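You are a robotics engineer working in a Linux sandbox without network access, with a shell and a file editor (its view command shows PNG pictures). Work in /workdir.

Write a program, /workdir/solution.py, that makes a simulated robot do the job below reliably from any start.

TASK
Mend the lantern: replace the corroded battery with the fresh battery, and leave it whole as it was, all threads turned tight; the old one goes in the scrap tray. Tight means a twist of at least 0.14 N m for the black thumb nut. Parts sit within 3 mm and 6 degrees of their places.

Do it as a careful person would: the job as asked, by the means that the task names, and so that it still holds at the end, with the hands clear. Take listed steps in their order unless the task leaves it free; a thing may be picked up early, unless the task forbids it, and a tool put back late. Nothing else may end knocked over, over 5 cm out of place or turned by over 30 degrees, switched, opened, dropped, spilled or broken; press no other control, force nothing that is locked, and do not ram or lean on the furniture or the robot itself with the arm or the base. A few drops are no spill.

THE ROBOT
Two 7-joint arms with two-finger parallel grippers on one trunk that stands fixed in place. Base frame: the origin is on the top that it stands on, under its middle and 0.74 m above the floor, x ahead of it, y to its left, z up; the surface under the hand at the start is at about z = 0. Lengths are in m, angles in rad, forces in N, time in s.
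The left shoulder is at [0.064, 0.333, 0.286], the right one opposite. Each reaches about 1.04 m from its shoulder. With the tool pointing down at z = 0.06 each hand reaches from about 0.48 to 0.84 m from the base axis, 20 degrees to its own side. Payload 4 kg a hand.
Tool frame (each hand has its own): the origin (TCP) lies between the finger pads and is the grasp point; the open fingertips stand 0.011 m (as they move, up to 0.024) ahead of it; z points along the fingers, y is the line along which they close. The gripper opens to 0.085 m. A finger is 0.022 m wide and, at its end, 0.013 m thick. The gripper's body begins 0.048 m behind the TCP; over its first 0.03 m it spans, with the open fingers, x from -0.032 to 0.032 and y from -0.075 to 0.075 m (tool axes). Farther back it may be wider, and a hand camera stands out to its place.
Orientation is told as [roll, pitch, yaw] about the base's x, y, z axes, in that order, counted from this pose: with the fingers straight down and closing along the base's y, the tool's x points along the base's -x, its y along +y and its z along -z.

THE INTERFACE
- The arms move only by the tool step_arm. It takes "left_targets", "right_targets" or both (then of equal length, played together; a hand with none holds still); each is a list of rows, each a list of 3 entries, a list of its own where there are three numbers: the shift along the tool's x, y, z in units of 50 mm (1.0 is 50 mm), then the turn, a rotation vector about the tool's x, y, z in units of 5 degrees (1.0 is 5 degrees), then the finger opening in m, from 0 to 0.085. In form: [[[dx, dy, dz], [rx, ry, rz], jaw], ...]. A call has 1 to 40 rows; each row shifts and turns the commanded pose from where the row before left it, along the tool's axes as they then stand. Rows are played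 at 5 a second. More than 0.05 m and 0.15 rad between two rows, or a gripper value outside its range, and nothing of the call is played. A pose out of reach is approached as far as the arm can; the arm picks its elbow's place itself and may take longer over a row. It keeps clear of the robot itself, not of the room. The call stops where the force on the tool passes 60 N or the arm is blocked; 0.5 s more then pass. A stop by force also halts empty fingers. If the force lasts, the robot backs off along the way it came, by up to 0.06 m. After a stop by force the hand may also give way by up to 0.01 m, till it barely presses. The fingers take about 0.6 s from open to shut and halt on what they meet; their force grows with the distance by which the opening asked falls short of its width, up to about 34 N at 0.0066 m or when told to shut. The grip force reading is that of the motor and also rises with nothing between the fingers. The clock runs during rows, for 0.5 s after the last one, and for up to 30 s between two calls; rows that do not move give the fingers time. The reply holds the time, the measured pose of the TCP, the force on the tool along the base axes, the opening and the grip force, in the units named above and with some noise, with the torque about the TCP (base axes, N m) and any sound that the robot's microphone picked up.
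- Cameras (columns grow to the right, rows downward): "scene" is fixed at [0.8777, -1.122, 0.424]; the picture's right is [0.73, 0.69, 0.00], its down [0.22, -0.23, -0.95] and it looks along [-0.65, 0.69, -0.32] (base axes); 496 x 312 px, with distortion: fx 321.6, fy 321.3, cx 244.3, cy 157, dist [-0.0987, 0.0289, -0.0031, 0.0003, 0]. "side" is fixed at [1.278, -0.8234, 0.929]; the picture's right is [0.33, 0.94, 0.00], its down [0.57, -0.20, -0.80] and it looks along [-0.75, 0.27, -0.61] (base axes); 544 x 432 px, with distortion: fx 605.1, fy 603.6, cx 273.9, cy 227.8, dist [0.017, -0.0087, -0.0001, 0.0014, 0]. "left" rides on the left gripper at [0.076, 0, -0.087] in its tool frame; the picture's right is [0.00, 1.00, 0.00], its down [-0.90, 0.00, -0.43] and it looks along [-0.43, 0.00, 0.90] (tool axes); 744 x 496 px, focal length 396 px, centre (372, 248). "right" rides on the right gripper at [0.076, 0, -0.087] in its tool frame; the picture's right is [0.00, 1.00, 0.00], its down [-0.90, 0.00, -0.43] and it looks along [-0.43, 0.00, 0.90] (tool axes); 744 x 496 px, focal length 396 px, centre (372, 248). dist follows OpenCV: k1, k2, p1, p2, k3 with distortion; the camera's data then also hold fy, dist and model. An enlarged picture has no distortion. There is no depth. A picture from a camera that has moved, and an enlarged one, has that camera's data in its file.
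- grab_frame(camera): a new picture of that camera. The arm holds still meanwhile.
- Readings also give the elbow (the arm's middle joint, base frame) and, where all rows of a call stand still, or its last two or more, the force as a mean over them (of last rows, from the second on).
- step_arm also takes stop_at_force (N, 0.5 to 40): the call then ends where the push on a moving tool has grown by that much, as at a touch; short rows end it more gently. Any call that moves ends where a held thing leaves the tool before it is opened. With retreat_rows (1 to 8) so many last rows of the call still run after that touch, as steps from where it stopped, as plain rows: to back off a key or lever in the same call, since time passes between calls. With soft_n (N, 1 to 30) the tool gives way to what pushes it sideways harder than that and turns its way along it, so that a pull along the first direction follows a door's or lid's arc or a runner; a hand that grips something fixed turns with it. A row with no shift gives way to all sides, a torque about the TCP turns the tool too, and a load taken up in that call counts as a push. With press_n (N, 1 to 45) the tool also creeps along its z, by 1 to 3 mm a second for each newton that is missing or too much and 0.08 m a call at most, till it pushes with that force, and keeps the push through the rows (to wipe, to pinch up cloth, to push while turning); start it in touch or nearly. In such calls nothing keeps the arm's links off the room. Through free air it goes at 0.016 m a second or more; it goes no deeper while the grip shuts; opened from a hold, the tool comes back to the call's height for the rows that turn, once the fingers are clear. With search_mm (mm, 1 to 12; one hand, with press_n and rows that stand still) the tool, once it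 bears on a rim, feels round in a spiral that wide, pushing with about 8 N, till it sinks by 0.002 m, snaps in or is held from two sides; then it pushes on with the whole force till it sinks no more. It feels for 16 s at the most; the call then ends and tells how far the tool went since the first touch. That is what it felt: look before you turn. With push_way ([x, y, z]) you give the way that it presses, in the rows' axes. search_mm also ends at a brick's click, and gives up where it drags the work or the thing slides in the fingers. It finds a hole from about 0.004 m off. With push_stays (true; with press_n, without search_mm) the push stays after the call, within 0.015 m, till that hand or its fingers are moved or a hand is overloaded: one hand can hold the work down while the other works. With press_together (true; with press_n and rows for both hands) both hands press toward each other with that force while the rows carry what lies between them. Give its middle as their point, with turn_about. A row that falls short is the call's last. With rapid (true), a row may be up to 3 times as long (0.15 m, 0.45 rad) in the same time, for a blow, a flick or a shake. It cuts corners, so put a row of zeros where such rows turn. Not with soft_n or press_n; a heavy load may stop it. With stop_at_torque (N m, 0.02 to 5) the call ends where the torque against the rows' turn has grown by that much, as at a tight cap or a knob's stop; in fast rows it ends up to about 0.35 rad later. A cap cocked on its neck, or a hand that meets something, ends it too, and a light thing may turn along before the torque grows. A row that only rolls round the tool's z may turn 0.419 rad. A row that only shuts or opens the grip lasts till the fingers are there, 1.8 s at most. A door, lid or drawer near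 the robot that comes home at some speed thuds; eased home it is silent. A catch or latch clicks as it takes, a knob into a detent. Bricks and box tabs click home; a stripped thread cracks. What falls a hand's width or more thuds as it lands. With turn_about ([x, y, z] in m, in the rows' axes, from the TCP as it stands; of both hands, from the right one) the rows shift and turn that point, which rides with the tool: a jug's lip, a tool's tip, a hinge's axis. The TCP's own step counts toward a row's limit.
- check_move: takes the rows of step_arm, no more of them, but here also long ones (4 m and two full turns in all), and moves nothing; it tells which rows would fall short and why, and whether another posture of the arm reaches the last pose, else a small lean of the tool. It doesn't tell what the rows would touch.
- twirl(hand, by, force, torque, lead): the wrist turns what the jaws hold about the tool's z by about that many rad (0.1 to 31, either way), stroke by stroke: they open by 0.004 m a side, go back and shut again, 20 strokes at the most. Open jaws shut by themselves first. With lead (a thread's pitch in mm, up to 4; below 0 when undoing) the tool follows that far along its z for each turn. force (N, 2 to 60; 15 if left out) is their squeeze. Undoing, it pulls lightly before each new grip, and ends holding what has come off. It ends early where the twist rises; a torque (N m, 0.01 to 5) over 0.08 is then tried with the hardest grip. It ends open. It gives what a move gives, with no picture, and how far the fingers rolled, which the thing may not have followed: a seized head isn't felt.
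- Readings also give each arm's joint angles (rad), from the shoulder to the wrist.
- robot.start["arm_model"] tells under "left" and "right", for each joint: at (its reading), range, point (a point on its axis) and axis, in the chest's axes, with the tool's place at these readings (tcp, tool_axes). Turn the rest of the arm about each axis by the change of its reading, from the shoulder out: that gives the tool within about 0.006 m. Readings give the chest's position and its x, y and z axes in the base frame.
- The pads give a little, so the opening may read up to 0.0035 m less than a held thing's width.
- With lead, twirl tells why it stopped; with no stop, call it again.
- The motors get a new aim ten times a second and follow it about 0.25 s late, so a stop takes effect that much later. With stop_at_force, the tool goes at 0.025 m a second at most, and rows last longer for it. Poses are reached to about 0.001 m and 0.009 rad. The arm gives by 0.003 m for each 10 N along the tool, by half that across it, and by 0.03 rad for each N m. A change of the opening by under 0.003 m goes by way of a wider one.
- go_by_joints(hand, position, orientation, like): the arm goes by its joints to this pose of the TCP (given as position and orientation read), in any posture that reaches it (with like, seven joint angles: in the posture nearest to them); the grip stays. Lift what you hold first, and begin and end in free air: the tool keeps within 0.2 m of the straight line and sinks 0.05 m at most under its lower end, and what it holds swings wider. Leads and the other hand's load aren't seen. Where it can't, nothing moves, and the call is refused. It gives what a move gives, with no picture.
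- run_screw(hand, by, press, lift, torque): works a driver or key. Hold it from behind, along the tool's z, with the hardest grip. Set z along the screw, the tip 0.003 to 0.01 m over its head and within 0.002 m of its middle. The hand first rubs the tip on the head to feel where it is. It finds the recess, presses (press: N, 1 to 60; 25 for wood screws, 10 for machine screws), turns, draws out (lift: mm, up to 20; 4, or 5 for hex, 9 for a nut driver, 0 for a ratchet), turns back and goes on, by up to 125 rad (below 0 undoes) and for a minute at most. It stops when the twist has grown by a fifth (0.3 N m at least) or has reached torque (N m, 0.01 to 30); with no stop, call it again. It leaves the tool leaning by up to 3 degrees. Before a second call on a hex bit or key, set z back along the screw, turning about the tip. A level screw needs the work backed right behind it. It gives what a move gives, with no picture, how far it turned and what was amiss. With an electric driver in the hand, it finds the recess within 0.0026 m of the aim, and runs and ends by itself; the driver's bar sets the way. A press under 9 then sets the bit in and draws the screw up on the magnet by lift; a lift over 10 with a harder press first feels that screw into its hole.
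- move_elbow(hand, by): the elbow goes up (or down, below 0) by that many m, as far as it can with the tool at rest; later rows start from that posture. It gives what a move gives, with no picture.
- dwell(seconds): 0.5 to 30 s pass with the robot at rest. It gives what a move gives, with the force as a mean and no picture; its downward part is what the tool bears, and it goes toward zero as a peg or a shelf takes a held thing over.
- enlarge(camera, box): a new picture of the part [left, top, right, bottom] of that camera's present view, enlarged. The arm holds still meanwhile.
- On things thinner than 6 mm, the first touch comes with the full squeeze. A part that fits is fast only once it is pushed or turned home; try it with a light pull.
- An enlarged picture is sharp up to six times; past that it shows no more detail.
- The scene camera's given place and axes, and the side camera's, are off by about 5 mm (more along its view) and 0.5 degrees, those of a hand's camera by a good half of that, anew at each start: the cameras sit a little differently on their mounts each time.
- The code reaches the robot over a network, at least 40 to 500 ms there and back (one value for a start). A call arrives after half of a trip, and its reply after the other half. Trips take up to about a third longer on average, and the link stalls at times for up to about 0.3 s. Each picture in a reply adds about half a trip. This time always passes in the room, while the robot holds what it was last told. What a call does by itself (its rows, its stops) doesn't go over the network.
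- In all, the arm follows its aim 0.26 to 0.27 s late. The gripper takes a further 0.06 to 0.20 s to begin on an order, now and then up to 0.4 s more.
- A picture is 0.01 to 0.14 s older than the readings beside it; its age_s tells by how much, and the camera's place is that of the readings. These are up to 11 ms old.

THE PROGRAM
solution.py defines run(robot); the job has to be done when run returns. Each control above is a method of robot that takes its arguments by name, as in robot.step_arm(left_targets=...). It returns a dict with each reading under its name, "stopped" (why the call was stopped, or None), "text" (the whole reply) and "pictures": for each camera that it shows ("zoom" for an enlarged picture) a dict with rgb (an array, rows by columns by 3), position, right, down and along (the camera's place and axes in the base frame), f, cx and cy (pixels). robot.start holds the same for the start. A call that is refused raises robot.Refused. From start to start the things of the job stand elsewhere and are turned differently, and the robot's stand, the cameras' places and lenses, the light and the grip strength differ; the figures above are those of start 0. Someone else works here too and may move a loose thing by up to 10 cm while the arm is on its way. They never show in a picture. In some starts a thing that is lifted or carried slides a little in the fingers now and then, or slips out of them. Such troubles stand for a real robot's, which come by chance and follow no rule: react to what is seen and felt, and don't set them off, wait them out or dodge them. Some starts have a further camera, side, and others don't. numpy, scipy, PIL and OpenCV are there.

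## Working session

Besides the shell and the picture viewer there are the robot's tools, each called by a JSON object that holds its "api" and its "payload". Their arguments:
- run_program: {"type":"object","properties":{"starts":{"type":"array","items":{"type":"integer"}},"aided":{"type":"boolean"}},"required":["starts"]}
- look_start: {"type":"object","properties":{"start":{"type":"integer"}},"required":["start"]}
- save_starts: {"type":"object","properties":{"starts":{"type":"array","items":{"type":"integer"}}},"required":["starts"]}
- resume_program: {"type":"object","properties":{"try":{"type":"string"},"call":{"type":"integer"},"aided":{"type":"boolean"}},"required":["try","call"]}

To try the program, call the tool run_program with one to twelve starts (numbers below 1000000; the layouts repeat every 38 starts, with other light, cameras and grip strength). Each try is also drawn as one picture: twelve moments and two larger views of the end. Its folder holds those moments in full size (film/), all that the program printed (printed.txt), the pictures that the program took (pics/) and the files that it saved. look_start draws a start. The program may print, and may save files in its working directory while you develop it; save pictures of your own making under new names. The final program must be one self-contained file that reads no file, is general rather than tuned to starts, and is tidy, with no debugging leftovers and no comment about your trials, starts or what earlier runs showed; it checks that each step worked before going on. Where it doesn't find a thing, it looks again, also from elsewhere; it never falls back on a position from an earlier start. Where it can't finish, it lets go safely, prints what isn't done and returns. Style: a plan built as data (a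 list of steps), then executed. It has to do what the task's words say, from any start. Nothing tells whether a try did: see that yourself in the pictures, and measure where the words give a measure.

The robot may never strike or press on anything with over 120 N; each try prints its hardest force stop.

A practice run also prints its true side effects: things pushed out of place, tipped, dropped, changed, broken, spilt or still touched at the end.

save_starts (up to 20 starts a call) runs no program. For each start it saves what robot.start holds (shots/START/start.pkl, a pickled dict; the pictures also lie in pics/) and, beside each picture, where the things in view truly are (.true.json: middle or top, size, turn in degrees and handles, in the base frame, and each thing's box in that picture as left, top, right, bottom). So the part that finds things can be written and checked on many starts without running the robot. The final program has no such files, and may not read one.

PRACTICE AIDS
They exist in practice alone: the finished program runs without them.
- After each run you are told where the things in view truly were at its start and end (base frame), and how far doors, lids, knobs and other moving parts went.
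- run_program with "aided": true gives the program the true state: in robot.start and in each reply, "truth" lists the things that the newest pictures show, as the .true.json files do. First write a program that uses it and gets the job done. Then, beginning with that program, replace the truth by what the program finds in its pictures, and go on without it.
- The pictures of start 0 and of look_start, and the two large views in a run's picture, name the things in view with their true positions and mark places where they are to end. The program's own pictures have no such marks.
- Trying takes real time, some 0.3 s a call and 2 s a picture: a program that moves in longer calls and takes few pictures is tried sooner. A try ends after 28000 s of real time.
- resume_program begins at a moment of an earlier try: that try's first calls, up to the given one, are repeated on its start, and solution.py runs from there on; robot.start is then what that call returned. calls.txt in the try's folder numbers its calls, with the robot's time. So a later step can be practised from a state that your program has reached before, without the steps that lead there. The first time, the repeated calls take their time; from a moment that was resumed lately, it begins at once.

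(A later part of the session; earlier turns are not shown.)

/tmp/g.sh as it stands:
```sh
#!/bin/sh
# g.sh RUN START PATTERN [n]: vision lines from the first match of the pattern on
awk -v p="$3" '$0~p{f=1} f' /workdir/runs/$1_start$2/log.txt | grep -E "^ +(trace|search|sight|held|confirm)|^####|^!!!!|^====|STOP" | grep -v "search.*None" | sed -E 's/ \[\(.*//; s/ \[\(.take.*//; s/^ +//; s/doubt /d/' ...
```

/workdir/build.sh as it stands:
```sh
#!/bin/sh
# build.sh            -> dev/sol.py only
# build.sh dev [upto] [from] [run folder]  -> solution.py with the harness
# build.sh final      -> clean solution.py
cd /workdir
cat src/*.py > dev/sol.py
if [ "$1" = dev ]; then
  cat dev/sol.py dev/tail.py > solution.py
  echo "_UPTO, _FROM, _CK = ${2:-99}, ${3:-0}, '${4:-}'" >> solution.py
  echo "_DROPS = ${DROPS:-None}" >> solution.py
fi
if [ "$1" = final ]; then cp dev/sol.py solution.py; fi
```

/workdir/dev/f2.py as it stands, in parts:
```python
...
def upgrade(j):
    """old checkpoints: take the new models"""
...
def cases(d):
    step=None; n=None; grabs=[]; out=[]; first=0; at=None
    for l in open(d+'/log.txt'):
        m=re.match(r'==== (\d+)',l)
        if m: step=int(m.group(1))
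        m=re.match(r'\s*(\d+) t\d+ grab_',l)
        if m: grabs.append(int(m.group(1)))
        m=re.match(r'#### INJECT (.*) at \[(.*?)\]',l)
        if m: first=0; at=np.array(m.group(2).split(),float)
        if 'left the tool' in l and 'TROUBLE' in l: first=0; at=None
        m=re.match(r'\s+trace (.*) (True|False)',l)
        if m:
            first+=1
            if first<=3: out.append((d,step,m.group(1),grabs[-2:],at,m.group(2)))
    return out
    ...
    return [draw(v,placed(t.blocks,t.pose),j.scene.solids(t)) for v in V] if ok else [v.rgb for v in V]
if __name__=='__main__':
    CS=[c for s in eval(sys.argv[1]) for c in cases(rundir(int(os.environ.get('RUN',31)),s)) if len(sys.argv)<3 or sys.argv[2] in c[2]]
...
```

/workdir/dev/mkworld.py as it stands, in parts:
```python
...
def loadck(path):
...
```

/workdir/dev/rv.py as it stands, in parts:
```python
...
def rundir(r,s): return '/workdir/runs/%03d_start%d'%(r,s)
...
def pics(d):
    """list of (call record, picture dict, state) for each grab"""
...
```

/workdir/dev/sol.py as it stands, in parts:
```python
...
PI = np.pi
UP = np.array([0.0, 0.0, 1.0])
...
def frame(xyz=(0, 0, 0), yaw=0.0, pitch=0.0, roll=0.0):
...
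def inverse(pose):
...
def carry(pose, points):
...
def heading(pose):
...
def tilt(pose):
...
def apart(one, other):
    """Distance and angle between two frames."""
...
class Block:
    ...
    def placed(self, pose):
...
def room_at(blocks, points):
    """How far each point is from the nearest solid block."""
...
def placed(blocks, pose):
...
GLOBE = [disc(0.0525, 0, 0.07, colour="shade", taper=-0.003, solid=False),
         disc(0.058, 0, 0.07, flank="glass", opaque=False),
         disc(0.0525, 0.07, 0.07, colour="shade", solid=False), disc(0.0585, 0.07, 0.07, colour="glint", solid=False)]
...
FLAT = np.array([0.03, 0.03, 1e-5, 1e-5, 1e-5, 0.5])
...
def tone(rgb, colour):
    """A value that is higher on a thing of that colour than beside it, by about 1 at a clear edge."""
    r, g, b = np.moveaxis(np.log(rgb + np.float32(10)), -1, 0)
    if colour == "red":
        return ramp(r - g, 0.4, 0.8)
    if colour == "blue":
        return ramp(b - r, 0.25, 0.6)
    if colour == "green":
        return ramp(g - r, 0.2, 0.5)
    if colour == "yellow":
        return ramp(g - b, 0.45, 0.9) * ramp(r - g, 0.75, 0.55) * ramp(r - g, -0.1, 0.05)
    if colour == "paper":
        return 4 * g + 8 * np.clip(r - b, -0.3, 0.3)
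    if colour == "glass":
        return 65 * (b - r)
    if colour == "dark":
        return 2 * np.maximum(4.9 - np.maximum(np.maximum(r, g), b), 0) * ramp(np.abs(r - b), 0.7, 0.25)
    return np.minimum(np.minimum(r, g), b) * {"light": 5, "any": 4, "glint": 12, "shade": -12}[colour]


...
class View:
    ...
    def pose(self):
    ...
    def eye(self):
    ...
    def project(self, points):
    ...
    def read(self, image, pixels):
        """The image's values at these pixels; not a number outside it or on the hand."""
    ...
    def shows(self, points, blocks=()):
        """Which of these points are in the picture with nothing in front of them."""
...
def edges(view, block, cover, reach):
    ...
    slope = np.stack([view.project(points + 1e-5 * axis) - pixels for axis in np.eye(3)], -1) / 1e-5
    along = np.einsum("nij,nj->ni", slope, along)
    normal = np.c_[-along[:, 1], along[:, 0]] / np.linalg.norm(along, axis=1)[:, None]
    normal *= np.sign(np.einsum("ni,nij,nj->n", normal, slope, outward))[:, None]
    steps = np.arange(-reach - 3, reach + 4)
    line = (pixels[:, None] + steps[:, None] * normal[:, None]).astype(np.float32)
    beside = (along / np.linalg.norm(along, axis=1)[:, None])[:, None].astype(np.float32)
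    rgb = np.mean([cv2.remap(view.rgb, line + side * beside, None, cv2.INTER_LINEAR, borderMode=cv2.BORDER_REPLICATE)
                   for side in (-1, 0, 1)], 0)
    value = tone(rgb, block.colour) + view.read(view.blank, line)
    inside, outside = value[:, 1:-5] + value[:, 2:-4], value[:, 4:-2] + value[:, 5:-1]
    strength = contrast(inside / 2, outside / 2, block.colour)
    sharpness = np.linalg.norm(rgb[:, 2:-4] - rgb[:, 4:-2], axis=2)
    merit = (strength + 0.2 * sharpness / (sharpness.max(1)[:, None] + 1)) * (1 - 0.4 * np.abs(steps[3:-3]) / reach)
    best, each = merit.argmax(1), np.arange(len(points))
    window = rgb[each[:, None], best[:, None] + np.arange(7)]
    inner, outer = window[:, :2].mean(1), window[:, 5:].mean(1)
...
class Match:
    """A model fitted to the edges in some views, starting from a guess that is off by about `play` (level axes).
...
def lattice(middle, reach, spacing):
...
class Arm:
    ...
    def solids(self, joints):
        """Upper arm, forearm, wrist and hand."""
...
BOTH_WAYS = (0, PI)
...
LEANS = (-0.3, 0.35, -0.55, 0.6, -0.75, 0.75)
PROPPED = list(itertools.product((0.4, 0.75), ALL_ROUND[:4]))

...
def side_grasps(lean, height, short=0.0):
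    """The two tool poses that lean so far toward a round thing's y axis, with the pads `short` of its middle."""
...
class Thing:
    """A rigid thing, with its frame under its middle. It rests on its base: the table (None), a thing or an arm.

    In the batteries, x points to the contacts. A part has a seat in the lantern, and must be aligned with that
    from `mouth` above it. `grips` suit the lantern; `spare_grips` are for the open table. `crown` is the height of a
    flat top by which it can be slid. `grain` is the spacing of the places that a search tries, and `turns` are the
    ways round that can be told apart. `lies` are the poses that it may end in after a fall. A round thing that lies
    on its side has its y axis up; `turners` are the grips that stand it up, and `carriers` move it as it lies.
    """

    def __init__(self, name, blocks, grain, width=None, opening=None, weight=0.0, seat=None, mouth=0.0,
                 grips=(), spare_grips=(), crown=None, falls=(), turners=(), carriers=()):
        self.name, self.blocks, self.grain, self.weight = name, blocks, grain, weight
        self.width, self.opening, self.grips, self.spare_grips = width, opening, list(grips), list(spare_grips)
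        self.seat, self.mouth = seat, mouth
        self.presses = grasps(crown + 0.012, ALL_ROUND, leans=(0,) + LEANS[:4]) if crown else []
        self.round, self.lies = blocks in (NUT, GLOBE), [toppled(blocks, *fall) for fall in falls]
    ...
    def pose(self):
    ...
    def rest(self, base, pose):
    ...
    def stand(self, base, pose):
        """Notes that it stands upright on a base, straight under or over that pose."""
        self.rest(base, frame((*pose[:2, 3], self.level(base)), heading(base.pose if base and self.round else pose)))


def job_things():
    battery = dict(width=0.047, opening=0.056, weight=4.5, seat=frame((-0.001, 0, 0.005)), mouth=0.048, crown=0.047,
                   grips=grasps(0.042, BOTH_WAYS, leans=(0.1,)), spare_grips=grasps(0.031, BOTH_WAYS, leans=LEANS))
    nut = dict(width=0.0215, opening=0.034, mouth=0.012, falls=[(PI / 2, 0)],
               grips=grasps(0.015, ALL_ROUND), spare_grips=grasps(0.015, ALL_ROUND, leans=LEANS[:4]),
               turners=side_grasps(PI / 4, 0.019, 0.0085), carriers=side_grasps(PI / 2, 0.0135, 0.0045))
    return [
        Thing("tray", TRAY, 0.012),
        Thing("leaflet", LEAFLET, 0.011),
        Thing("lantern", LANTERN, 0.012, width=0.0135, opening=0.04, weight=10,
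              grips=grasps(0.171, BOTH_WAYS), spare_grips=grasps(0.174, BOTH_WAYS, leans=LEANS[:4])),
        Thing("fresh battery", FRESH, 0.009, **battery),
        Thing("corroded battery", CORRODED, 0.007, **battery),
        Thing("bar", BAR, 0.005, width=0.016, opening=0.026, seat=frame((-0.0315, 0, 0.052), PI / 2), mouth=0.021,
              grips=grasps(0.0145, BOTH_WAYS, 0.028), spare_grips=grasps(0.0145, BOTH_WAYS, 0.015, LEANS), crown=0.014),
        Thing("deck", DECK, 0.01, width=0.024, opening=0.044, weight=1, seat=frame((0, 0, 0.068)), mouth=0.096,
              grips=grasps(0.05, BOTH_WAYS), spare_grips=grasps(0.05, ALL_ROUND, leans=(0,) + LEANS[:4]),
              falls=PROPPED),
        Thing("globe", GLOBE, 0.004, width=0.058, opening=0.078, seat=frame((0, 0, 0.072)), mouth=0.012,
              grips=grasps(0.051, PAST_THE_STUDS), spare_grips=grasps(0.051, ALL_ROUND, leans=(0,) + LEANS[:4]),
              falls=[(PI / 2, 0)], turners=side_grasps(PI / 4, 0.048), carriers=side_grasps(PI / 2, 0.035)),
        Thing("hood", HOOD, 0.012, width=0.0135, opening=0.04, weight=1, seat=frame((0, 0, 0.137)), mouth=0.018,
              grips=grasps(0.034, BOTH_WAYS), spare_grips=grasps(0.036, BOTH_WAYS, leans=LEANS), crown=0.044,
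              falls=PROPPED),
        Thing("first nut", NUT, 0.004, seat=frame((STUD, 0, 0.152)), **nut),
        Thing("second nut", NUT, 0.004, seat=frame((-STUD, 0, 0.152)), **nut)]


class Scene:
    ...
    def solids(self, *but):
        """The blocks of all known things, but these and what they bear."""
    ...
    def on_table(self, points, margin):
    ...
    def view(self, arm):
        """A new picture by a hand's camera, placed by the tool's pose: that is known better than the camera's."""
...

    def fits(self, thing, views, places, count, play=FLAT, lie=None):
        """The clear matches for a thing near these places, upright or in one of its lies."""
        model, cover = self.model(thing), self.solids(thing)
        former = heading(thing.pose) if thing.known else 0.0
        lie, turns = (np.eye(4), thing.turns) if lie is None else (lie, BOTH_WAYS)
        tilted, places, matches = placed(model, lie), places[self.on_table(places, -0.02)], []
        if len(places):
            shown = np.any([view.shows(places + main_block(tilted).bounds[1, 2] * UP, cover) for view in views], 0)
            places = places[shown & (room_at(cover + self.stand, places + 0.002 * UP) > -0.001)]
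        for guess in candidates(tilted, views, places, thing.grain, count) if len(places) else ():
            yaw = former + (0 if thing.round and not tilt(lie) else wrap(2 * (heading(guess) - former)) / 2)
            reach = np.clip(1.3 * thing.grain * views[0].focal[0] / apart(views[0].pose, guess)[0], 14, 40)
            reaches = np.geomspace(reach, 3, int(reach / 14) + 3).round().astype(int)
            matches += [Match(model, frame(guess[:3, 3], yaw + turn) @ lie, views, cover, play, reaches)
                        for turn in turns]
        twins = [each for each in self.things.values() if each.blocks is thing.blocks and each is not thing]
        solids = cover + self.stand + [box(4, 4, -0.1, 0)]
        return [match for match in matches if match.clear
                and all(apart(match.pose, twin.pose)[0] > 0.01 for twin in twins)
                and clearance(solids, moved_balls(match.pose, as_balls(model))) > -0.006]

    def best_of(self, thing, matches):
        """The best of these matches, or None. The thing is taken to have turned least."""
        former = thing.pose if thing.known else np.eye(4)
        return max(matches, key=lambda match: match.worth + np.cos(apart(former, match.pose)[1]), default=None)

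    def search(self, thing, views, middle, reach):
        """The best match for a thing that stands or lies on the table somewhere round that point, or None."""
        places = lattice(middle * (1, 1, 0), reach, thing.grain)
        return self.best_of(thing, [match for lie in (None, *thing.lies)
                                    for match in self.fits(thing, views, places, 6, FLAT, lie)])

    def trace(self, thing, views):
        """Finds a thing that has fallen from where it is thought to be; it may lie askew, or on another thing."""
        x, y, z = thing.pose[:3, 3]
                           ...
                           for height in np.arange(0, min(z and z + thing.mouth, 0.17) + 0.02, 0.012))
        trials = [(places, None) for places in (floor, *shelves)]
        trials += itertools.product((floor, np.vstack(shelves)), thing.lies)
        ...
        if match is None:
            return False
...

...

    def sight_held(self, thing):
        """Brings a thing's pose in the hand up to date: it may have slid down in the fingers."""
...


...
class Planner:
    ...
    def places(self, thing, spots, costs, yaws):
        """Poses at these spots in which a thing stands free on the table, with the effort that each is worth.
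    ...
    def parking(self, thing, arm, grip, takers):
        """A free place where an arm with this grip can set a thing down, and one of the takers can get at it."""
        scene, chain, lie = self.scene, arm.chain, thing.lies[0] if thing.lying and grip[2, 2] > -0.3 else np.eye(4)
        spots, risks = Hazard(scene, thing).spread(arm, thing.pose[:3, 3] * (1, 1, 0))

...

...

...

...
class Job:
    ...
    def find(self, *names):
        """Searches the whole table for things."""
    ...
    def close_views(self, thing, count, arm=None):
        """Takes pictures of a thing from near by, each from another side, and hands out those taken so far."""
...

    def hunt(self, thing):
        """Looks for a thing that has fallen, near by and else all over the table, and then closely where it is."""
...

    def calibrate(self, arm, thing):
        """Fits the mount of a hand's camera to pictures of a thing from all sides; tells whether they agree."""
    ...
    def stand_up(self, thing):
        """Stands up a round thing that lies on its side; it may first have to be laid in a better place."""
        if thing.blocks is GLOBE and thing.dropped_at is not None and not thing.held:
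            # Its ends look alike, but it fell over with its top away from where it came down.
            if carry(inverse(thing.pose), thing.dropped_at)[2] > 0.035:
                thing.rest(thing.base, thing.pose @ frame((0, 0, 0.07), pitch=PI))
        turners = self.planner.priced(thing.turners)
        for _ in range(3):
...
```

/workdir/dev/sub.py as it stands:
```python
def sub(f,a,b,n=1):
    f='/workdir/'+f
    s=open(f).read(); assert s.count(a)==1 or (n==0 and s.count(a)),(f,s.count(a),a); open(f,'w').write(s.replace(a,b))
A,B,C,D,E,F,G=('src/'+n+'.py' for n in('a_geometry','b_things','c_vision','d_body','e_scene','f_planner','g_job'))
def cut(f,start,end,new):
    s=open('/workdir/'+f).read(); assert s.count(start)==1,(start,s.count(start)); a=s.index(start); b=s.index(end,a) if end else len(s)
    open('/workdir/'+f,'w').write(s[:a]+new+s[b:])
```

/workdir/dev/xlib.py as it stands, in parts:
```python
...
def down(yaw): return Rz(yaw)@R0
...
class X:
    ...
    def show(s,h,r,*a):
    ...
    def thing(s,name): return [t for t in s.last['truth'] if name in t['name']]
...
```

```bash
cd /workdir; for s in 117 118 120 122; do echo "== $s"; /tmp/g.sh 032 $s "INJECT globe" 24 90; done
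```

```text
== 117
#### INJECT globe at [0.591 0.447 0.113] speed 0.11 from lantern 0.23
!!!! TROUBLE INJECTED globe
trace globe True ERR(-7.6 34.3 41.8) 0.0F tilt 90/89.6 None
trace globe True ERR(-8.0 34.1 40.9) 0.0F tilt 90/89.5 None
sight globe good 42/48 d0.3 ERR(-8.3 34.1 40.9) 0.0F tilt 90/89.5
sight globe good 59/64 d0.2 ERR(-8.3 34.4 40.9) 0.0F tilt 90/89.5
search globe good 37/59 d0.3 ERR(7.6 -32.7 39.5) 0.0 tilt 90/90.0
sight globe good 38/58 d0.2 ERR(-8.1 35.1 40.9) 0.0F tilt 90/89.5
held globe True good 22/36 d0.2 ERR(-8.5 35.3 39.9) 0.0F tilt 90/89.5 in hand [-35.    0.6
#### INJECT globe at [0.597 0.463 0.138] speed 0.02 from lantern 0.25
trace globe True ERR(-11.9 33.3 39.7) 0.0F tilt 90/90.3 None
trace globe True ERR(-12.5 32.5 39.3) 0.0F tilt 90/90.1 None
sight globe good 42/48 d0.3 ERR(-13.1 32.4 39.3) 0.0F tilt 90/90.1
sight globe good 58/64 d0.2 ERR(-13.4 32.4 39.3) 0.0F tilt 90/90.1
search globe good 40/60 d0.2 ERR(11.5 -31.4 37.5) 0.0 tilt 90/90.0
sight globe good 40/60 d0.2 ERR(11.5 -31.4 37.5) 0.0 tilt 90/90.0
sight globe good 46/48 d0.4 ERR(-14.0 33.0 37.5) 0.0F tilt 90/90.0
search globe good 56/64 d0.3 ERR(-13.8 33.4 37.5) 0.0F tilt 90/90.0
sight globe good 56/64 d0.3 ERR(-13.8 33.4 37.5) 0.0F tilt 90/90.0
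search globe good 37/58 d0.2 ERR(-13.4 34.0 37.5) 0.0F tilt 90/90.0
sight globe good 37/58 d0.2 ERR(-13.4 34.0 37.5) 0.0F tilt 90/90.0
held globe True good 23/34 d0.2 ERR(-13.5 34.5 37.8) 0.0F tilt 90/90.0 in hand [-34.7   0.
274 t1014 go_by l recover>stand_up>set_aside>put>travel>move>swing (0.4498 0.7493 0.1499) 
trace globe True ERR(23.7 -25.4 32.1) 0.0 tilt 90/90.4 None
== 118
#### INJECT globe at [ 0.3   -0.577  0.101] speed 0.11 from lantern 0.25
!!!! TROUBLE INJECTED globe
trace globe True ERR(-178.3 473.0 788.1) 0.0 tilt 90/99.8 None
trace globe False ERR(-178.3 473.0 788.1) 0.0 tilt 90/99.8 None
trace globe True ERR(-181.3 418.7 808.2) 0.0F tilt 90/102.9 tray
search tray good 31/39 d0.2 ERR(13.1 25.5 -0.0) 89.9F tilt 0/0.0
sight tray good 31/39 d0.2 ERR(13.1 25.5 -0.0) 89.9F tilt 0/0.0
sight globe BAD 4/5 d0.9 ERR(-72.7 449.6 808.2) 0.0F tilt 90/102.9
search tray good 31/31 d0.2 ERR(-1.6 0.0 -0.0) 0.5F tilt 0/0.0
sight tray good 31/31 d0.2 ERR(-1.6 0.0 -0.0) 0.5F tilt 0/0.0
sight globe BAD 0/0 d30.0 ERR(-87.0 328.2 808.2) 0.0 tilt 90/102.9
sight tray good 79/110 d0.2 ERR(-0.2 0.0 0.0) -0.0F tilt 0/0.0
sight globe good 28/48 d0.3 ERR(-86.9 327.8 808.2) 0.0 tilt 90/102.9
sight tray good 69/105 d0.2 ERR(1.2 -0.3 0.0) 0.2F tilt 0/0.0
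sight globe BAD 23/60 d0.5 ERR(-150.2 306.2 792.6) 0.0F tilt 90/77.1
sight tray good 90/112 d0.1 ERR(0.5 -0.5 0.0) 0.1F tilt 0/0.0
sight globe good 23/44 d0.5 ERR(-154.0 312.0 792.6) 0.0F tilt 90/77.1
sight tray good 66/118 d0.2 ERR(1.3 -0.1 0.0) 0.3F tilt 0/0.0
sight globe BAD 26/72 d0.4 ERR(-152.9 312.3 792.6) 0.0F tilt 90/77.1
sight tray good 77/118 d0.1 ERR(-0.0 -0.3 0.0) 0.1F tilt 0/0.0
sight globe good 62/72 d0.2 ERR(-153.0 310.0 792.6) 0.0F tilt 90/77.1
sight tray good 63/106 d0.2 ERR(0.9 -0.5 0.0) 0.1F tilt 0/0.0
sight globe BAD 23/60 d0.4 ERR(-152.1 309.8 792.6) 0.0F tilt 90/77.1
sight tray good 88/115 d0.1 ERR(0.1 -0.0 0.0) 0.1F tilt 0/0.0
== 120
#### INJECT globe at [ 0.343 -0.339  0.167] speed 0.11 from lantern 0.08
!!!! TROUBLE INJECTED globe
trace globe True ERR(-25.9 23.0 33.3) 0.0F tilt 90/89.8 None
trace globe True ERR(-26.1 23.3 34.8) 0.0F tilt 90/89.8 None
sight globe good 39/45 d0.3 ERR(-25.5 23.2 34.8) 0.0F tilt 90/89.8
sight globe good 61/72 d0.2 ERR(-25.3 22.7 34.8) 0.0F tilt 90/89.8
search globe good 45/72 d0.3 ERR(-12.6 31.4 32.5) 0.0F tilt 90/90.0
sight globe good 45/72 d0.3 ERR(-12.6 31.4 32.5) 0.0F tilt 90/90.0
search globe good 45/48 d0.5 ERR(-26.4 24.5 32.5) 0.0F tilt 90/90.0
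sight globe good 45/48 d0.5 ERR(-26.4 24.5 32.5) 0.0F tilt 90/90.0
search globe good 32/45 d0.3 ERR(-28.8 26.1 32.5) 0.0F tilt 90/90.0
sight globe good 32/45 d0.3 ERR(-28.7 26.1 32.5) 0.0F tilt 90/90.0
search globe good 43/68 d0.3 ERR(-33.4 27.9 32.5) 0.0F tilt 90/90.0
sight globe good 42/72 d0.3 ERR(-26.1 25.1 32.5) 0.0F tilt 90/90.0
search globe good 72/72 d0.2 ERR(23.1 -24.7 32.5) 0.0 tilt 90/90.0
sight globe good 72/72 d0.2 ERR(23.1 -24.7 32.5) 0.0 tilt 90/90.0
sight globe good 47/48 d0.4 ERR(-26.3 24.3 32.5) 0.0F tilt 90/90.0
search globe good 33/45 d0.4 ERR(-28.1 26.0 32.5) 0.0F tilt 90/90.0
sight globe good 34/45 d0.4 ERR(-28.2 25.9 32.5) 0.0F tilt 90/90.0
sight globe good 45/72 d0.2 ERR(-26.5 25.4 32.5) 0.0F tilt 90/90.0
sight globe good 62/72 d0.3 ERR(-29.4 28.1 32.5) 0.0F tilt 90/90.0
held globe True good 72/72 d0.2 ERR(-30.1 26.8 22.2) 0.0F tilt 90/90.0 in hand [-25.9   0.
held globe True good 124/140 d0.0 ERR(-1.0 -0.0 -1.1) 0.0F tilt 0/0.1 in hand [-31.6  -0.2
308 t1120 step_ r recover>stand_up>set_aside>put>set_down>touch (0.6181 -0.2754 0.0514) y-
== 122
#### INJECT globe at [ 0.404 -0.408  0.174] speed 0.10 from lantern 0.08
!!!! TROUBLE INJECTED globe
trace globe True ERR(33.1 -12.5 41.2) 0.0F tilt 90/90.7 None
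trace globe True ERR(32.5 -11.9 39.9) 0.0F tilt 90/88.6 None
search globe good 25/34 d0.9 ERR(-177.5 -67.5 39.5) 0.0 tilt 90/90.0
sight globe good 28/45 d0.5 ERR(-32.0 10.4 41.5) 0.0 tilt 90/91.4
search globe good 24/31 d1.3 ERR(-190.7 -139.9 39.5) 0.0 tilt 90/90.0
sight globe good 44/72 d0.2 ERR(-32.6 11.2 41.5) 0.0 tilt 90/91.4
search globe good 56/72 d0.2 ERR(35.6 -17.9 39.5) 0.0F tilt 90/90.0
sight globe good 56/72 d0.2 ERR(35.6 -17.9 39.5) 0.0F tilt 90/90.0
search globe good 36/46 d0.3 ERR(-33.5 12.2 39.5) 0.0 tilt 90/90.0
sight globe good 36/46 d0.3 ERR(-33.5 12.2 39.5) 0.0 tilt 90/90.0
sight globe good 45/52 d0.4 ERR(-33.3 12.1 39.5) 0.0 tilt 90/90.0
sight globe good 54/64 d0.3 ERR(-33.3 12.3 39.5) 0.0 tilt 90/90.0
sight globe good 51/62 d0.2 ERR(-34.0 12.9 39.5) 0.0 tilt 90/90.0
held globe True good 31/38 d0.1 ERR(-33.9 11.8 40.1) 0.0 tilt 90/90.0 in hand [-34.9  -0.2
held globe True good 36/44 d0.1 ERR(-17.6 -33.0 36.7) 0.0 tilt 90/90.0 in hand [-36.   -0.
336 t1143 step_ r recover>stand_up>set_aside>put>set_down>touch (0.5744 -0.6233 0.0403) y-
search globe good 48/48 d0.3 ERR(-16.7 -30.9 33.5) 0.0 tilt 90/90.0
sight globe good 48/48 d0.3 ERR(-16.7 -30.9 33.5) 0.0 tilt 90/90.0
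sight globe good 33/45 d0.3 ERR(-17.7 -32.2 33.5) 0.0 tilt 90/90.0
search globe good 36/47 d0.6 ERR(-117.5 -17.0 33.5) 0.0 tilt 90/90.0
sight globe good 36/47 d0.6 ERR(-117.5 -17.0 33.5) 0.0 tilt 90/90.0
search globe good 32/44 d0.5 ERR(-194.6 115.8 33.5) 0.0F tilt 90/90.0
```

```bash
cd /workdir/dev; cat > f8.py <<'E'
from f2 import *
ims=[]
for s in (116,117,120,122):
    d=rundir(32,s); P=[x for x in pics(d) if x[0]['args']['camera'] in('left','right')]
    L=[(x,t) for x in P for t in x[2].get('truth',[]) if 'globe' in t['name'] and t.get('tilt',0)>60 and t['centre'][2]<0.04]
    got=[]
    for x,t in L:
        v=view(x); c=np.array([t['centre']]); px=v.project(c)[0]; dist=np.linalg.norm(v.eye-c)
        r=int(0.07*396/dist)
        if not(r<px[0]<744-r and r*0.6<px[1]<496-r*0.6) or any(abs(dist-g)<0.03 for g in got): continue
        got.append(dist); im=cv2.getRectSubPix(v.rgb,(2*r,2*r),tuple(px.tolist())); im=cv2.resize(im,(300,300),interpolation=cv2.INTER_CUBIC)
        im=np.clip((im.astype(float)-np.median(im,(0,1)))*3+140,0,255).astype(np.uint8)
        cv2.putText(im,'%d:%d %.2f'%(s,x[0]['n'],dist),(3,14),0,0.5,(255,0,0),1); ims.append(im)
        if len(got)==3: break
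show(ims,4,300)
E
python f8.py
```

```text
(no output)
```

View /workdir/pics/t.png

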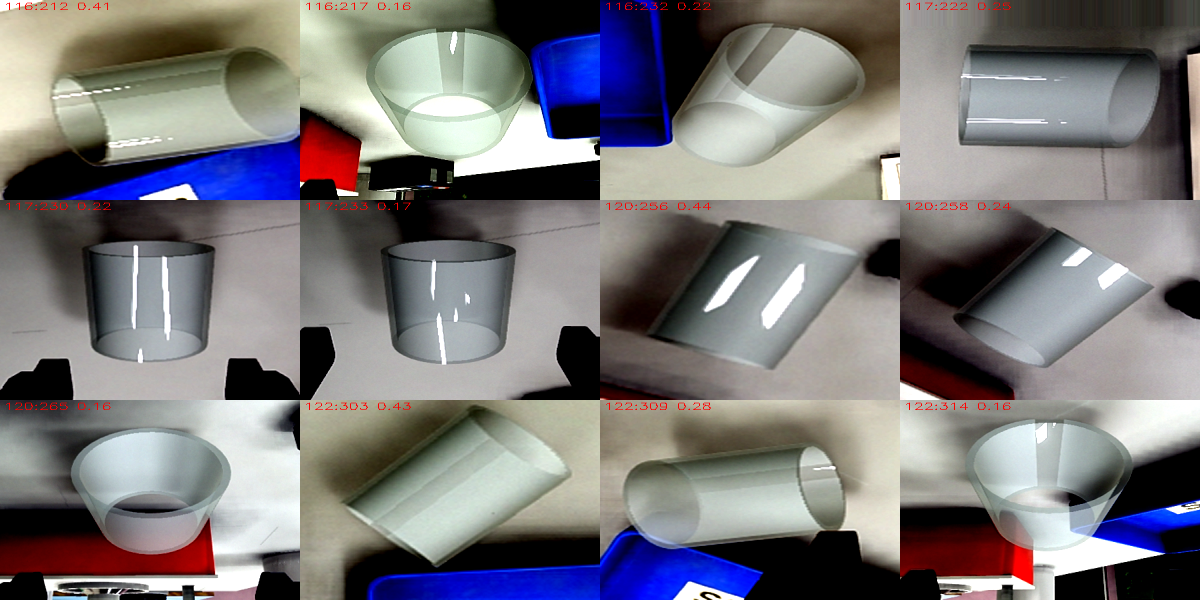

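```bash
cd /workdir/dev; cat > f9.py <<'E'
"""true against false matches of the lying globe"""
from f2 import *
import sol,pickle,inspect
def load():
    out=[]
    for run,s in [(31,112),(31,114),(31,115),(31,116),(32,116),(32,117),(32,120),(32,122),(32,113),(32,118)]:
        d=rundir(run,s); j=upgrade(loadck(d+'/ck07.pkl')); th=j.things['globe']; th.rest(None,frame((2,2,0))); seen=[]; k=0
        n0=min(int(m.group(1)) for m in re.finditer(r'==== 7 .*call (\d+)',open(d+'/log.txt').read()))
        for x in pics(d):
            cam=x[0]['args']['camera']
            if cam not in('left','right') or x[0]['n']<n0 or 'sight_held' in x[0]['where']: continue
            arm=j.scene.arms[cam=='right']; v=view(x,arm.mount if arm.mount is not None else np.eye(4)); v.trued=arm.mount is not None
            if any(np.linalg.norm(v.eye-e)<0.04 for e in seen): continue
            T=[t for t in x[2].get('truth',[]) if 'globe' in t['name'] and t.get('tilt',0)>60 and 0<t['centre'][2]<0.04]
            if s in(113,118): c=None
            elif not T: continue
            else:
                c=np.array(T[0]['centre']); ring=c+0.035*np.array([(1,0,0),(0,1,0),(-1,0,0),(0,-1,0)])
                if v.shows(ring,j.scene.solids(th)).sum()<3 or np.linalg.norm(v.eye-c)>0.5: continue
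            seen.append(v.eye); k+=1
            if k<=7: out.append((s,x[0]['n'],j,th,v,c))
    return out
L=load()
def work(a):
    cv2.setNumThreads(1); s,n,j,t,v,c=L[a]; mid=c if c is not None else v.eye+v.pose[:3,2]*v.eye[2]/-v.pose[2,2]
    ms=j.scene.fits(t,[v],lattice(mid*(1,1,0)+(0.02,0.01,0),0.15,t.grain),6,FLAT,t.lies[0])
    ok=[m for m in ms if c is not None and np.linalg.norm(carry(m.pose,[[0,0,0.035]])[0]-c)<0.007]
    best=max(ok,key=lambda m:m.worth,default=None)
    bad=[m for m in ms if m not in ok or abs(m.pose[:3,2]@best.pose[:3,2])<0.9]
    f=max(bad,key=lambda m:m.share,default=None)
    return c is not None,best.share if best else 0,f.share if f else 0,bool(best and all(m.worth<best.worth for m in bad))
def run(tag):
    with Pool(2) as p: R=p.map(work,range(len(L)),1)
    T=np.array([r[1] for r in R if r[0]]); F=np.array([r[2] for r in R])
    print(tag,len(T),'wins',sum(r[3] for r in R),'true',np.percentile(T,(10,25,50,75)).round(2),'>.62',(T>0.62).sum(),'false',np.percentile(F,(50,75,90,100)).round(2),'>.62',(F>0.62).sum(),'/',len(F),flush=True)
sol.Match.clear=property(lambda m:m.hits>=10 and m.share>0.3 and m.doubt[:2].max()<0.002)
SRC=inspect.getsource(sol.edges); TONE=sol.tone
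def setup(gain,wide,limit=9,kb=0):
    exec(SRC.replace('for side in (-1, 0, 1)','for side in range(-%d,%d+1)'%(wide,wide)),sol.__dict__)
    def tone(rgb,colour):
        if colour!='glass': return TONE(rgb,colour)
        r,g,b=np.moveaxis(np.log(rgb+np.float32(10)),-1,0)
        return np.where(np.abs(b-r)<limit,gain*(b-r+kb*(g-r)),np.nan)
    sol.tone=tone
if __name__=='__main__':
    for a in eval(sys.argv[1]): setup(*a); run(a)
E
time python f9.py "[(65,1),(65,4),(40,4),(40,4,0.3),(25,4,0.3)]"
```

```text
(65, 1) 48 wins 37 true [0.37 0.74 0.91 0.98] >.62 39 false [0.67 0.71 0.76 1.  ] >.62 41 / 62
(65, 4) 48 wins 39 true [0.35 0.72 0.92 0.97] >.62 38 false [0.63 0.68 0.75 0.96] >.62 35 / 62
(40, 4) 48 wins 38 true [0.   0.62 0.88 0.94] >.62 37 false [0.53 0.61 0.68 0.8 ] >.62 13 / 62
(40, 4, 0.3) 48 wins 41 true [0.   0.63 0.86 0.93] >.62 36 false [0.41 0.52 0.61 0.92] >.62 5 / 62
(25, 4, 0.3) 48 wins 41 true [0.   0.57 0.74 0.85] >.62 34 false [0.32 0.45 0.58 0.77] >.62 5 / 62
real	6m11.857s
user	11m18.737s
sys	0m2.651s
```

```bash
cd /workdir/dev; python f9.py "[(40,1,0.3),(30,1,0.3),(40,1,0.22),(50,4,0.22)]"
```

```text
(40, 1, 0.3) 48 wins 40 true [0.   0.64 0.87 0.92] >.62 38 false [0.46 0.57 0.65 0.83] >.62 9 / 62
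(30, 1, 0.3) 48 wins 41 true [0.   0.56 0.77 0.91] >.62 34 false [0.39 0.51 0.57 0.8 ] >.62 4 / 62
(40, 1, 0.22) 48 wins 39 true [0.   0.62 0.85 0.92] >.62 37 false [0.47 0.57 0.65 0.83] >.62 9 / 62
(50, 4, 0.22) 48 wins 41 true [0.   0.65 0.85 0.95] >.62 36 false [0.48 0.56 0.67 0.78] >.62 9 / 62
```

```bash
cd /workdir; /tmp/g.sh 032 122 "INJECT second" 22 100; echo; /tmp/g.sh 032 115 "INJECT second" 14 100;  grep -B12 -A3 "left the tool" runs/032_start117/log.txt | cut -c1-190 | tail -16
```

```text
#### INJECT second nut at [ 0.451 -0.328  0.207] speed 0.04 from lantern 0.12
!!!! TROUBLE INJECTED second nut
trace second nut True ERR(-4.7 -7.4 14.3) 0.0F tilt 0/84.1 None
trace second nut False ERR(-4.7 -7.4 14.3) 0.0F tilt 0/84.1 None
trace second nut True ERR(9.9 0.9 10.3) 0.0F tilt 0/80.3 None
sight second nut good 11/19 d0.8 ERR(9.9 0.8 10.3) 0.0F tilt 0/80.3
search second nut good 24/34 d0.6 ERR(11.2 1.9 10.8) 0.0F tilt 0/90.0
sight second nut good 23/34 d0.3 ERR(11.0 1.2 10.3) 0.0F tilt 0/80.3
search second nut good 22/33 d0.5 ERR(-11.7 -3.3 10.8) 0.0F tilt 0/90.0
sight second nut good 31/46 d0.2 ERR(12.9 1.5 10.3) 0.0F tilt 0/80.3
#### INJECT second nut at [ 0.486 -0.458  0.115] speed 0.05 from lantern 0.17
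trace second nut False ERR(13.3 0.7 0.0) 0.0F tilt 0/0.0 None
trace second nut True ERR(8.8 6.2 11.0) 0.0 tilt 0/80.0 None
trace second nut False ERR(8.8 6.2 11.0) 0.0 tilt 0/80.0 None
trace second nut True ERR(7.5 8.5 10.7) 0.0 tilt 0/84.9 None
sight second nut good 18/21 d0.7 ERR(7.0 8.2 10.7) 0.0 tilt 0/84.9
sight second nut good 17/28 d1.0 ERR(6.2 7.5 10.7) 0.0 tilt 0/84.9
sight second nut good 18/32 d0.5 ERR(6.2 6.0 10.7) 0.0 tilt 0/84.9
held second nut False BAD 7/16 d0.3 ERR(5.9 6.0 11.3) 0.0 tilt 0/84.9 in hand [-8.   0.  31.2]
held second nut False BAD 12/32 d0.3 ERR(-2.5 0.6 7.3) 0.0 tilt 85/0.0 in hand [-8.   0.  31.2]
235 t862 step_ r recover>stand_up>set_aside>put>set_down>touch (0.5847 -0.4955 0.0305) y2.84 w0.0222
search second nut good 22/23 d0.3 ERR(8.6 -2.8 13.7) 0.0 tilt 90/90.0

#### INJECT second nut at [ 0.418 -0.456  0.204] speed 0.07 from lantern 0.14
!!!! TROUBLE INJECTED second nut
trace second nut False ERR(77.0 28.7 6.0) 0.0 tilt 47/0.0 None
trace second nut False ERR(77.0 28.7 6.0) 0.0 tilt 47/0.0 None
trace second nut False ERR(77.0 28.7 6.0) 0.0 tilt 47/0.0 None
search second nut good 18/20 d1.5 ERR(-10.2 -8.1 10.8) 0.0F tilt 180/90.0
trace second nut True ERR(1.3 9.5 5.7) 0.0 tilt 180/90.5 None
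sight second nut good 10/13 d1.3 ERR(0.8 11.1 5.7) 0.0 tilt 180/90.5
sight second nut good 10/18 d1.0 ERR(0.5 11.0 5.7) 0.0 tilt 180/90.5
sight second nut good 10/17 d0.8 ERR(-0.2 11.2 5.7) 0.0 tilt 180/90.5
sight second nut good 10/17 d0.8 ERR(-0.6 11.1 5.7) 0.0 tilt 180/90.5
sight second nut BAD 9/17 d0.8 ERR(-0.6 11.1 5.7) 0.0 tilt 180/90.5
sight second nut good 11/13 d1.0 ERR(5.1 12.1 5.7) 0.0 tilt 180/90.5
sight second nut good 12/13 d1.0 ERR(7.5 8.9 5.7) 0.0 tilt 180/90.5
 267 t987 grab_ l recover>stand_up>pick_up>take>reach_for>view pic63
       search globe good 56/64 doubt 0.3 ERR(-13.8 33.4 37.5) 0.0F tilt 90/90.0
       sight globe good 56/64 doubt 0.3 ERR(-13.8 33.4 37.5) 0.0F tilt 90/90.0
 268 t991 step_ l recover>stand_up>pick_up>take>reach_for>settle (0.6159 0.4321 0.0963) y1.94 w0.0785 F(-0.6 0.3 1.2) cpu3.1
 269 t995 step_ l recover>stand_up>pick_up>take>reach_for (0.6159 0.4325 0.0388) y1.94 w0.0785 F(-0.4 -0.1 -0.4)
 270 t995 grab_ l recover>stand_up>pick_up>take>reach_for>view pic64
       search globe good 37/58 doubt 0.2 ERR(-13.4 34.0 37.5) 0.0F tilt 90/90.0
       sight globe good 37/58 doubt 0.2 ERR(-13.4 34.0 37.5) 0.0F tilt 90/90.0
 271 t999 step_ l recover>stand_up>pick_up>take>grip (0.6160 0.4326 0.0392) y1.94 w0.0576 F(-0.1 -0.0 0.1) cpu1.9
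 272 t1002 step_ l recover>stand_up>pick_up>take>go (0.6165 0.4323 0.1481) y1.94 w0.0576 F(0.2 -0.4 -1.4)
 273 t1002 grab_ l recover>stand_up>pick_up>take>sight_held>view pic65
       held globe True good 23/34 doubt 0.2 ERR(-13.5 34.5 37.8) 0.0F tilt 90/90.0 in hand [-34.7   0.6  11.2]
 274 t1014 go_by l recover>stand_up>set_aside>put>travel>move>swing (0.4498 0.7493 0.1499) y-0.73 w0.0487 F(-0.2 -0.2 -0.1) STOP stopped (left hand): the held thing left the tool; the comman
 275 t1016 step_ l recover>hunt>traced>close_views>travel>move>grip (0.4498 0.7492 0.1498) y-0.73 w0.0440 F(-0.3 0.1 -0.1)
 276 t1018 go_by l recover>hunt>traced>close_views>travel>move>swing (0.5464 0.7265 0.1900) y-0.36 w0.0440 F(-0.8 0.1 -0.1)
 277 t1018 grab_ l recover>hunt>traced>close_views>view pic66
```

```bash
cd /workdir/dev; python - <<'E'
from sub import *
sub(C,"        return 65 * (b - r)\n","        return np.where(np.abs(b - r) < 0.3, 35 * (b - r), np.nan)\n")
sub(E,'''    ways round that can be told apart. `lies` are the poses that it may end in after a fall. A round thing that lies
    on its side has its y axis up; `turners` are the grips that stand it up, and `carriers` move it as it lies.
''','''    ways round that can be told apart. `lies` are the poses that it may end in after a fall; `dropped_at` is where it
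    fell from, till it is known to stand again. A round thing that lies on its side has its y axis up; `turners` are
    the grips that stand it up, and `carriers` move it as it lies.
''')
sub(E,'''heading(base.pose if base and self.round else pose)))
''','''heading(base.pose if base and self.round else pose)))
        self.dropped_at = None
''')
sub(E,"carriers=side_grasps(PI / 2, 0.035)),","carriers=side_grasps(PI / 2, 0.035, -0.008)),")
sub(E,"        lie, turns = (np.eye(4), thing.turns) if lie is None else (lie, BOTH_WAYS)\n        tilted, places, matches = placed(model, lie), places[self.on_table(places, -0.02)], []\n",
"        turns = BOTH_WAYS if tilt(lie) and thing.blocks is not GLOBE else thing.turns\n        tilted, places, matches = placed(model, lie), places[self.on_table(places, -0.02)], []\n")
sub(E,"def fits(self, thing, views, places, count, play=FLAT, lie=None):","def fits(self, thing, views, places, count, play, lie):")
sub(E,"            places = places[shown & (room_at(cover + self.stand, places + 0.002 * UP) > -0.001)]\n",
"            free = room_at(cover + self.stand, places + 0.002 * UP) > -0.001\n            places = places[shown & (free | (places[:, 2] > 0))]\n")
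sub(E,"twin.pose)[0] > 0.01 for","twin.pose)[0] > 0.021 for")
sub(E,'''        places = lattice(middle * (1, 1, 0), reach, thing.grain)
        return self.best_of(thing, [match for lie in (None, *thing.lies)
                                    for match in self.fits(thing, views, places, 6, FLAT, lie)])
''','''        places = lattice(middle * (1, 1, 0), reach, thing.grain)
        lies = [UPRIGHT] if thing.dropped_at is None else [UPRIGHT, *thing.lies]
        return self.best_of(thing, [match for lie in lies for match in self.fits(thing, views, places, 6, FLAT, lie)])
''')
sub(E,"trials = [(places, None) for places","trials = [(places, UPRIGHT) for places")
sub(E,"PROPPED = ","UPRIGHT = np.eye(4)\nPROPPED = ")
sub(E,"former = thing.pose if thing.known else np.eye(4)","former = thing.pose if thing.known else UPRIGHT")
sub(F,"grip[2, 2] > -0.3 else np.eye(4)","grip[2, 2] > -0.3 else UPRIGHT")
cut(G,'    def hunt(self, thing):','    def calibrate(','''    def trace(self, thing):
        return any(len(views) > 1 and self.scene.trace(thing, views[-2:]) for views in self.close_views(thing, 4))

    def hunt(self, thing):
        """Looks for a thing that has fallen: near by from two sides at a time, and else all over the table."""
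        near_by = self.trace(thing)
        if not near_by:
            self.find(thing.name)
        if thing.lying or not near_by:
            self.trace(thing)

''')
E
cd ..; ./build.sh; grep -n "def hunt" -A14 src/g_job.py; awk 'length>120' dev/sol.py; grep -n "def fits" -A24 src/e_scene.py
```

```text
124:    def hunt(self, thing):
125-        """Looks for a thing that has fallen: near by from two sides at a time, and else all over the table."""
126-        near_by = self.trace(thing)
127-        if not near_by:
128-            self.find(thing.name)
129-        if thing.lying or not near_by:
130-            self.trace(thing)
131-
132-    def calibrate(self, arm, thing):
133-        """Fits the mount of a hand's camera to pictures of a thing from all sides; tells whether they agree."""
134-        model, views, arm.mount = self.scene.model(thing), [], None
135-        middle, top = thing.pose[:3, 3], as_balls(model)[:, 2].max()
136-        for roll, rise in ((-2.1, 0.08), (-0.7, 0.16), (0.7, 0.08), (2.1, 0.16)):
137-            poses = [arm.chain.upright(spot + (top + rise) * UP, roll) for spot in lattice(middle, 0.09, 0.03)]
138-            for share, pose in itertools.islice(self.planner.vantages(
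193:    def fits(self, thing, views, places, count, play, lie):
194-        """The clear matches for a thing near these places, upright or in one of its lies."""
195-        model, cover = self.model(thing), self.solids(thing)
196-        former = heading(thing.pose) if thing.known else 0.0
197-        turns = BOTH_WAYS if tilt(lie) and thing.blocks is not GLOBE else thing.turns
198-        tilted, places, matches = placed(model, lie), places[self.on_table(places, -0.02)], []
199-        if len(places):
200-            shown = np.any([view.shows(places + main_block(tilted).bounds[1, 2] * UP, cover) for view in views], 0)
201-            free = room_at(cover + self.stand, places + 0.002 * UP) > -0.001
202-            places = places[shown & (free | (places[:, 2] > 0))]
203-        for guess in candidates(tilted, views, places, thing.grain, count) if len(places) else ():
204-            yaw = former + (0 if thing.round and not tilt(lie) else wrap(2 * (heading(guess) - former)) / 2)
205-            reach = np.clip(1.3 * thing.grain * views[0].focal[0] / apart(views[0].pose, guess)[0], 14, 40)
206-            reaches = np.geomspace(reach, 3, int(reach / 14) + 3).round().astype(int)
207-            matches += [Match(model, frame(guess[:3, 3], yaw + turn) @ lie, views, cover, play, reaches)
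208-                        for turn in turns]
209-        twins = [each for each in self.things.values() if each.blocks is thing.blocks and each is not thing]
210-        solids = cover + self.stand + [box(4, 4, -0.1, 0)]
211-        return [match for match in matches if match.clear
212-                and all(apart(match.pose, twin.pose)[0] > 0.021 for twin in twins)
213-                and clearance(solids, moved_balls(match.pose, as_balls(model))) > -0.006]
214-
215-    def best_of(self, thing, matches):
216-        """The best of these matches, or None. The thing is taken to have turned least."""
217-        former = thing.pose if thing.known else UPRIGHT
```

```bash
cd /workdir/dev; python - <<'E'
from sub import *
sub(G,'''        if thing.blocks is GLOBE and thing.dropped_at is not None and not thing.held:
            # Its ends look alike, but it fell over with its top away from where it came down.
            if carry(inverse(thing.pose), thing.dropped_at)[2] > 0.035:
                thing.rest(thing.base, thing.pose @ frame((0, 0, 0.07), pitch=PI))
''','')
sub(G,'''        if thing.lying or not near_by:
            self.trace(thing)
''','''        if thing.lying or not near_by:
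            self.trace(thing)
        if thing.blocks is GLOBE and thing.lying and thing.dropped_at is not None:
            # Its ends look alike, but it fell over with its top away from where it came down.
            if carry(inverse(thing.pose), thing.dropped_at)[2] > 0.035:
                thing.rest(thing.base, thing.pose @ frame((0, 0, 0.07), pitch=PI))
''')
E
cd ..; ./build.sh; cd dev; sed -i 's/if first<=3: out/if first<=int(os.environ.get("FIRST",3)): out/' f2.py; time FIRST=2 RUN=32 python f2.py "range(112,124)" 2>&1 | cut -c1-150
```

```text
112 [183, 185] second nut old True | err [-0.3  0.5  0.1] tilt 1/0 59/60 lantern rival 29/44 t68 18s 
112 [179, 181] second nut old True | err [-0.4  0.3 -0.7] tilt 1/0 56/56 lantern rival 23/24 t88 19s 
112 [251, 253] globe old True | err [ 0.1 -0.4  0. ] tilt 0/0 221/274 None rival None 13s 
112 [255, 257] globe old True | err [-0.5 -0.4  0. ] tilt 0/0 217/275 None rival None 13s 
113 [128, 130] first nut old True | err [ 0.  -0.1  0. ] tilt 0/0 58/60 None rival 29/44 t86 8s 
113 [124, 126] first nut old True | err [-0.3  0.5 -0. ] tilt 0/0 54/55 None rival 25/36 t83 10s 
113 [227, 229] globe old False | err [-0.8  0.9 -0. ] tilt 0/0 144/188 lantern rival None 32s 
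113 [229, 231] globe old True | err [ 0.2  0.4 -0. ] tilt 0/0 146/176 lantern rival None 36s 
114 [115, 117] first nut old False | False False False rival None 6s ([0.816, -0.356, 0.009], 0)
114 [117, 119] first nut old False | False False False rival None 5s ([0.816, -0.356, 0.009], 0)
114 [191, 193] second nut old True | err [ 0.6  0.5 -0.9] tilt 9/0 46/55 lantern rival 27/41 t1 13s 
114 [195, 197] second nut old True | err [-0.1  1.   1. ] tilt 7/0 49/58 lantern rival None 14s 
114 [259, 261] globe old True | err [-1.6 -0.2  0. ] tilt 0/0 141/156 None rival None 30s 
114 [263, 265] globe old True | err [-1.4 -0.1  0. ] tilt 0/0 242/271 None rival None 26s 
115 [131, 133] first nut old True | err [-0.1 -0.8 -4.6] tilt 1/180 45/59 None rival 27/37 t36 5s 
115 [135, 137] first nut old True | err [ 0.3 -0.2 -5.2] tilt 2/180 47/58 None rival 24/31 t68 6s 
115 [194, 196] second nut old False | err [-2.1  2.1  2. ] tilt 78/47 21/29 None rival None 7s 
115 [196, 198] second nut old False | False False False rival None 6s ([0.355, -0.484, 0.011], 47)
116 [94, 96] first nut old True | err [-0.5  0.1 -0. ] tilt 0/0 57/60 None rival 31/49 t67 5s 
116 [98, 100] first nut old True | err [0.4 0.5 0.5] tilt 5/0 54/60 None rival None 5s 
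116 [156, 158] second nut old True | err [-0.3  0.1  0. ] tilt 0/0 54/60 None rival 28/44 t86 7s 
116 [160, 162] second nut old True | err [ 0.3  0.7 -0. ] tilt 0/0 52/60 None rival 33/47 t82 7s 
116 [208, 210] globe old False | err [1.  0.  1.4] tilt 89/90 22/30 None rival None 30s 
116 [204, 206] globe old True | err [-112.5  159.6   67.8] tilt 6/90 121/181 lantern rival 22/29 t91 32s 
117 [92, 94] first nut old False | False False False rival None 16s ([0.53, 0.646, 0.009], 180)
117 [94, 96] first nut old False | False False False rival None 15s ([0.53, 0.646, 0.009], 180)
117 [177, 179] second nut old True | err [-0.6 -1.5  0. ] tilt 0/0 58/58 None rival 24/36 t79 6s 
117 [181, 183] second nut old True | err [ 0.5 -0.4  0. ] tilt 0/0 52/57 None rival 26/39 t72 6s 
117 [222, 224] globe old True | err [0.5 0.3 1.1] tilt 90/90 58/80 None rival None 11s 
117 [226, 228] globe old True | err [-0.2  0.1  0.4] tilt 89/90 63/74 None rival None 14s 
117 [247, 249] globe old True | err [0.6 0.7 0.4] tilt 90/90 29/41 None rival None 11s 
117 [251, 253] globe old True | err [-0.1 -0.1  0.3] tilt 90/90 73/84 None rival None 13s 
118 [209, 211] globe old True | False False False rival None 11s ([0.559, -0.912, -0.712], 90)
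118 [213, 215] globe old False | False False False rival None 8s ([0.559, -0.912, -0.712], 90)
119 [139, 141] first nut old True | err [-0.3  0.5  0.7] tilt 1/0 59/59 lantern rival 33/47 t81 12s 
119 [135, 137] first nut old True | err [-0.1  0.2  0.7] tilt 3/0 56/57 lantern rival 32/44 t13 16s 
120 [124, 126] first nut old True | err [ 1.1 -1.   0. ] tilt 0/0 56/60 None rival None 5s 
120 [128, 130] first nut old True | err [ 1.1 -1.1  0. ] tilt 0/0 54/59 None rival 30/47 t78 6s 
120 [182, 184] second nut old True | err [0.5 0.6 1.2] tilt 2/0 53/55 lantern rival 29/46 t82 17s 
120 [186, 188] second nut old True | err [-0.   0.   0.6] tilt 2/0 53/58 lantern rival 29/46 t79 16s 
120 [258, 260] globe old True | err [-0.3 -0.3  0.8] tilt 90/90 81/88 None rival None 25s 
120 [254, 256] globe old True | err [-0.7 -0.3 -0.8] tilt 92/90 35/38 None rival None 29s 
121 [116, 118] first nut old True | err [-0.2 -0.7  0.3] tilt 5/0 50/56 lantern rival None 10s 
121 [120, 122] first nut old True | err [-0.3 -1.   0.4] tilt 5/0 56/60 lantern rival None 11s 
121 [203, 205] second nut old True | err [-0.1 -0.4  1.4] tilt 1/0 55/56 lantern rival None 13s 
121 [207, 209] second nut old True | err [-0.6 -0.2  1.4] tilt 3/0 57/59 lantern rival 29/40 t73 13s 
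121 [302, 304] globe old True | err [-0.   0.5  0. ] tilt 0/0 218/260 None rival None 9s 
121 [306, 308] globe old True | err [-0.2  0.5 -0. ] tilt 0/0 217/259 None rival None 8s 
122 [116, 118] first nut old True | err [0.5 0.7 0. ] tilt 0/0 52/60 None rival 27/41 t69 6s 
122 [120, 122] first nut old True | err [-0.1  0.3  0. ] tilt 0/0 58/60 None rival None 5s 
122 [180, 182] second nut old True | err [-212.2  -59.8    8.6] tilt 85/90 28/43 None rival None 12s 
122 [184, 186] second nut old False | False False False rival None 9s ([0.683, -0.395, 0.011], 90)
122 [207, 209] second nut old True | False False False rival None 5s ([0.683, -0.395, 0.011], 90)
122 [205, 207] second nut old False | False False False rival None 5s ([0.683, -0.395, 0.011], 90)
122 [307, 309] globe old True | err [-0.3  0.1  0.6] tilt 89/90 46/66 None rival None 12s 
123 [263, 265] second nut old True | err [-0.3 -1.1  0. ] tilt 0/0 55/58 None rival 27/40 t80 4s 
122 [303, 305] globe old True | err [ 0.5 -0.1  0.3] tilt 91/90 35/48 None rival None 24s 
123 [267, 269] second nut old True | err [ 1.5 -0.4  0. ] tilt 0/0 57/58 None rival 29/40 t78 5s 
real	7m11.430s
user	13m37.608s
sys	0m6.876s
```

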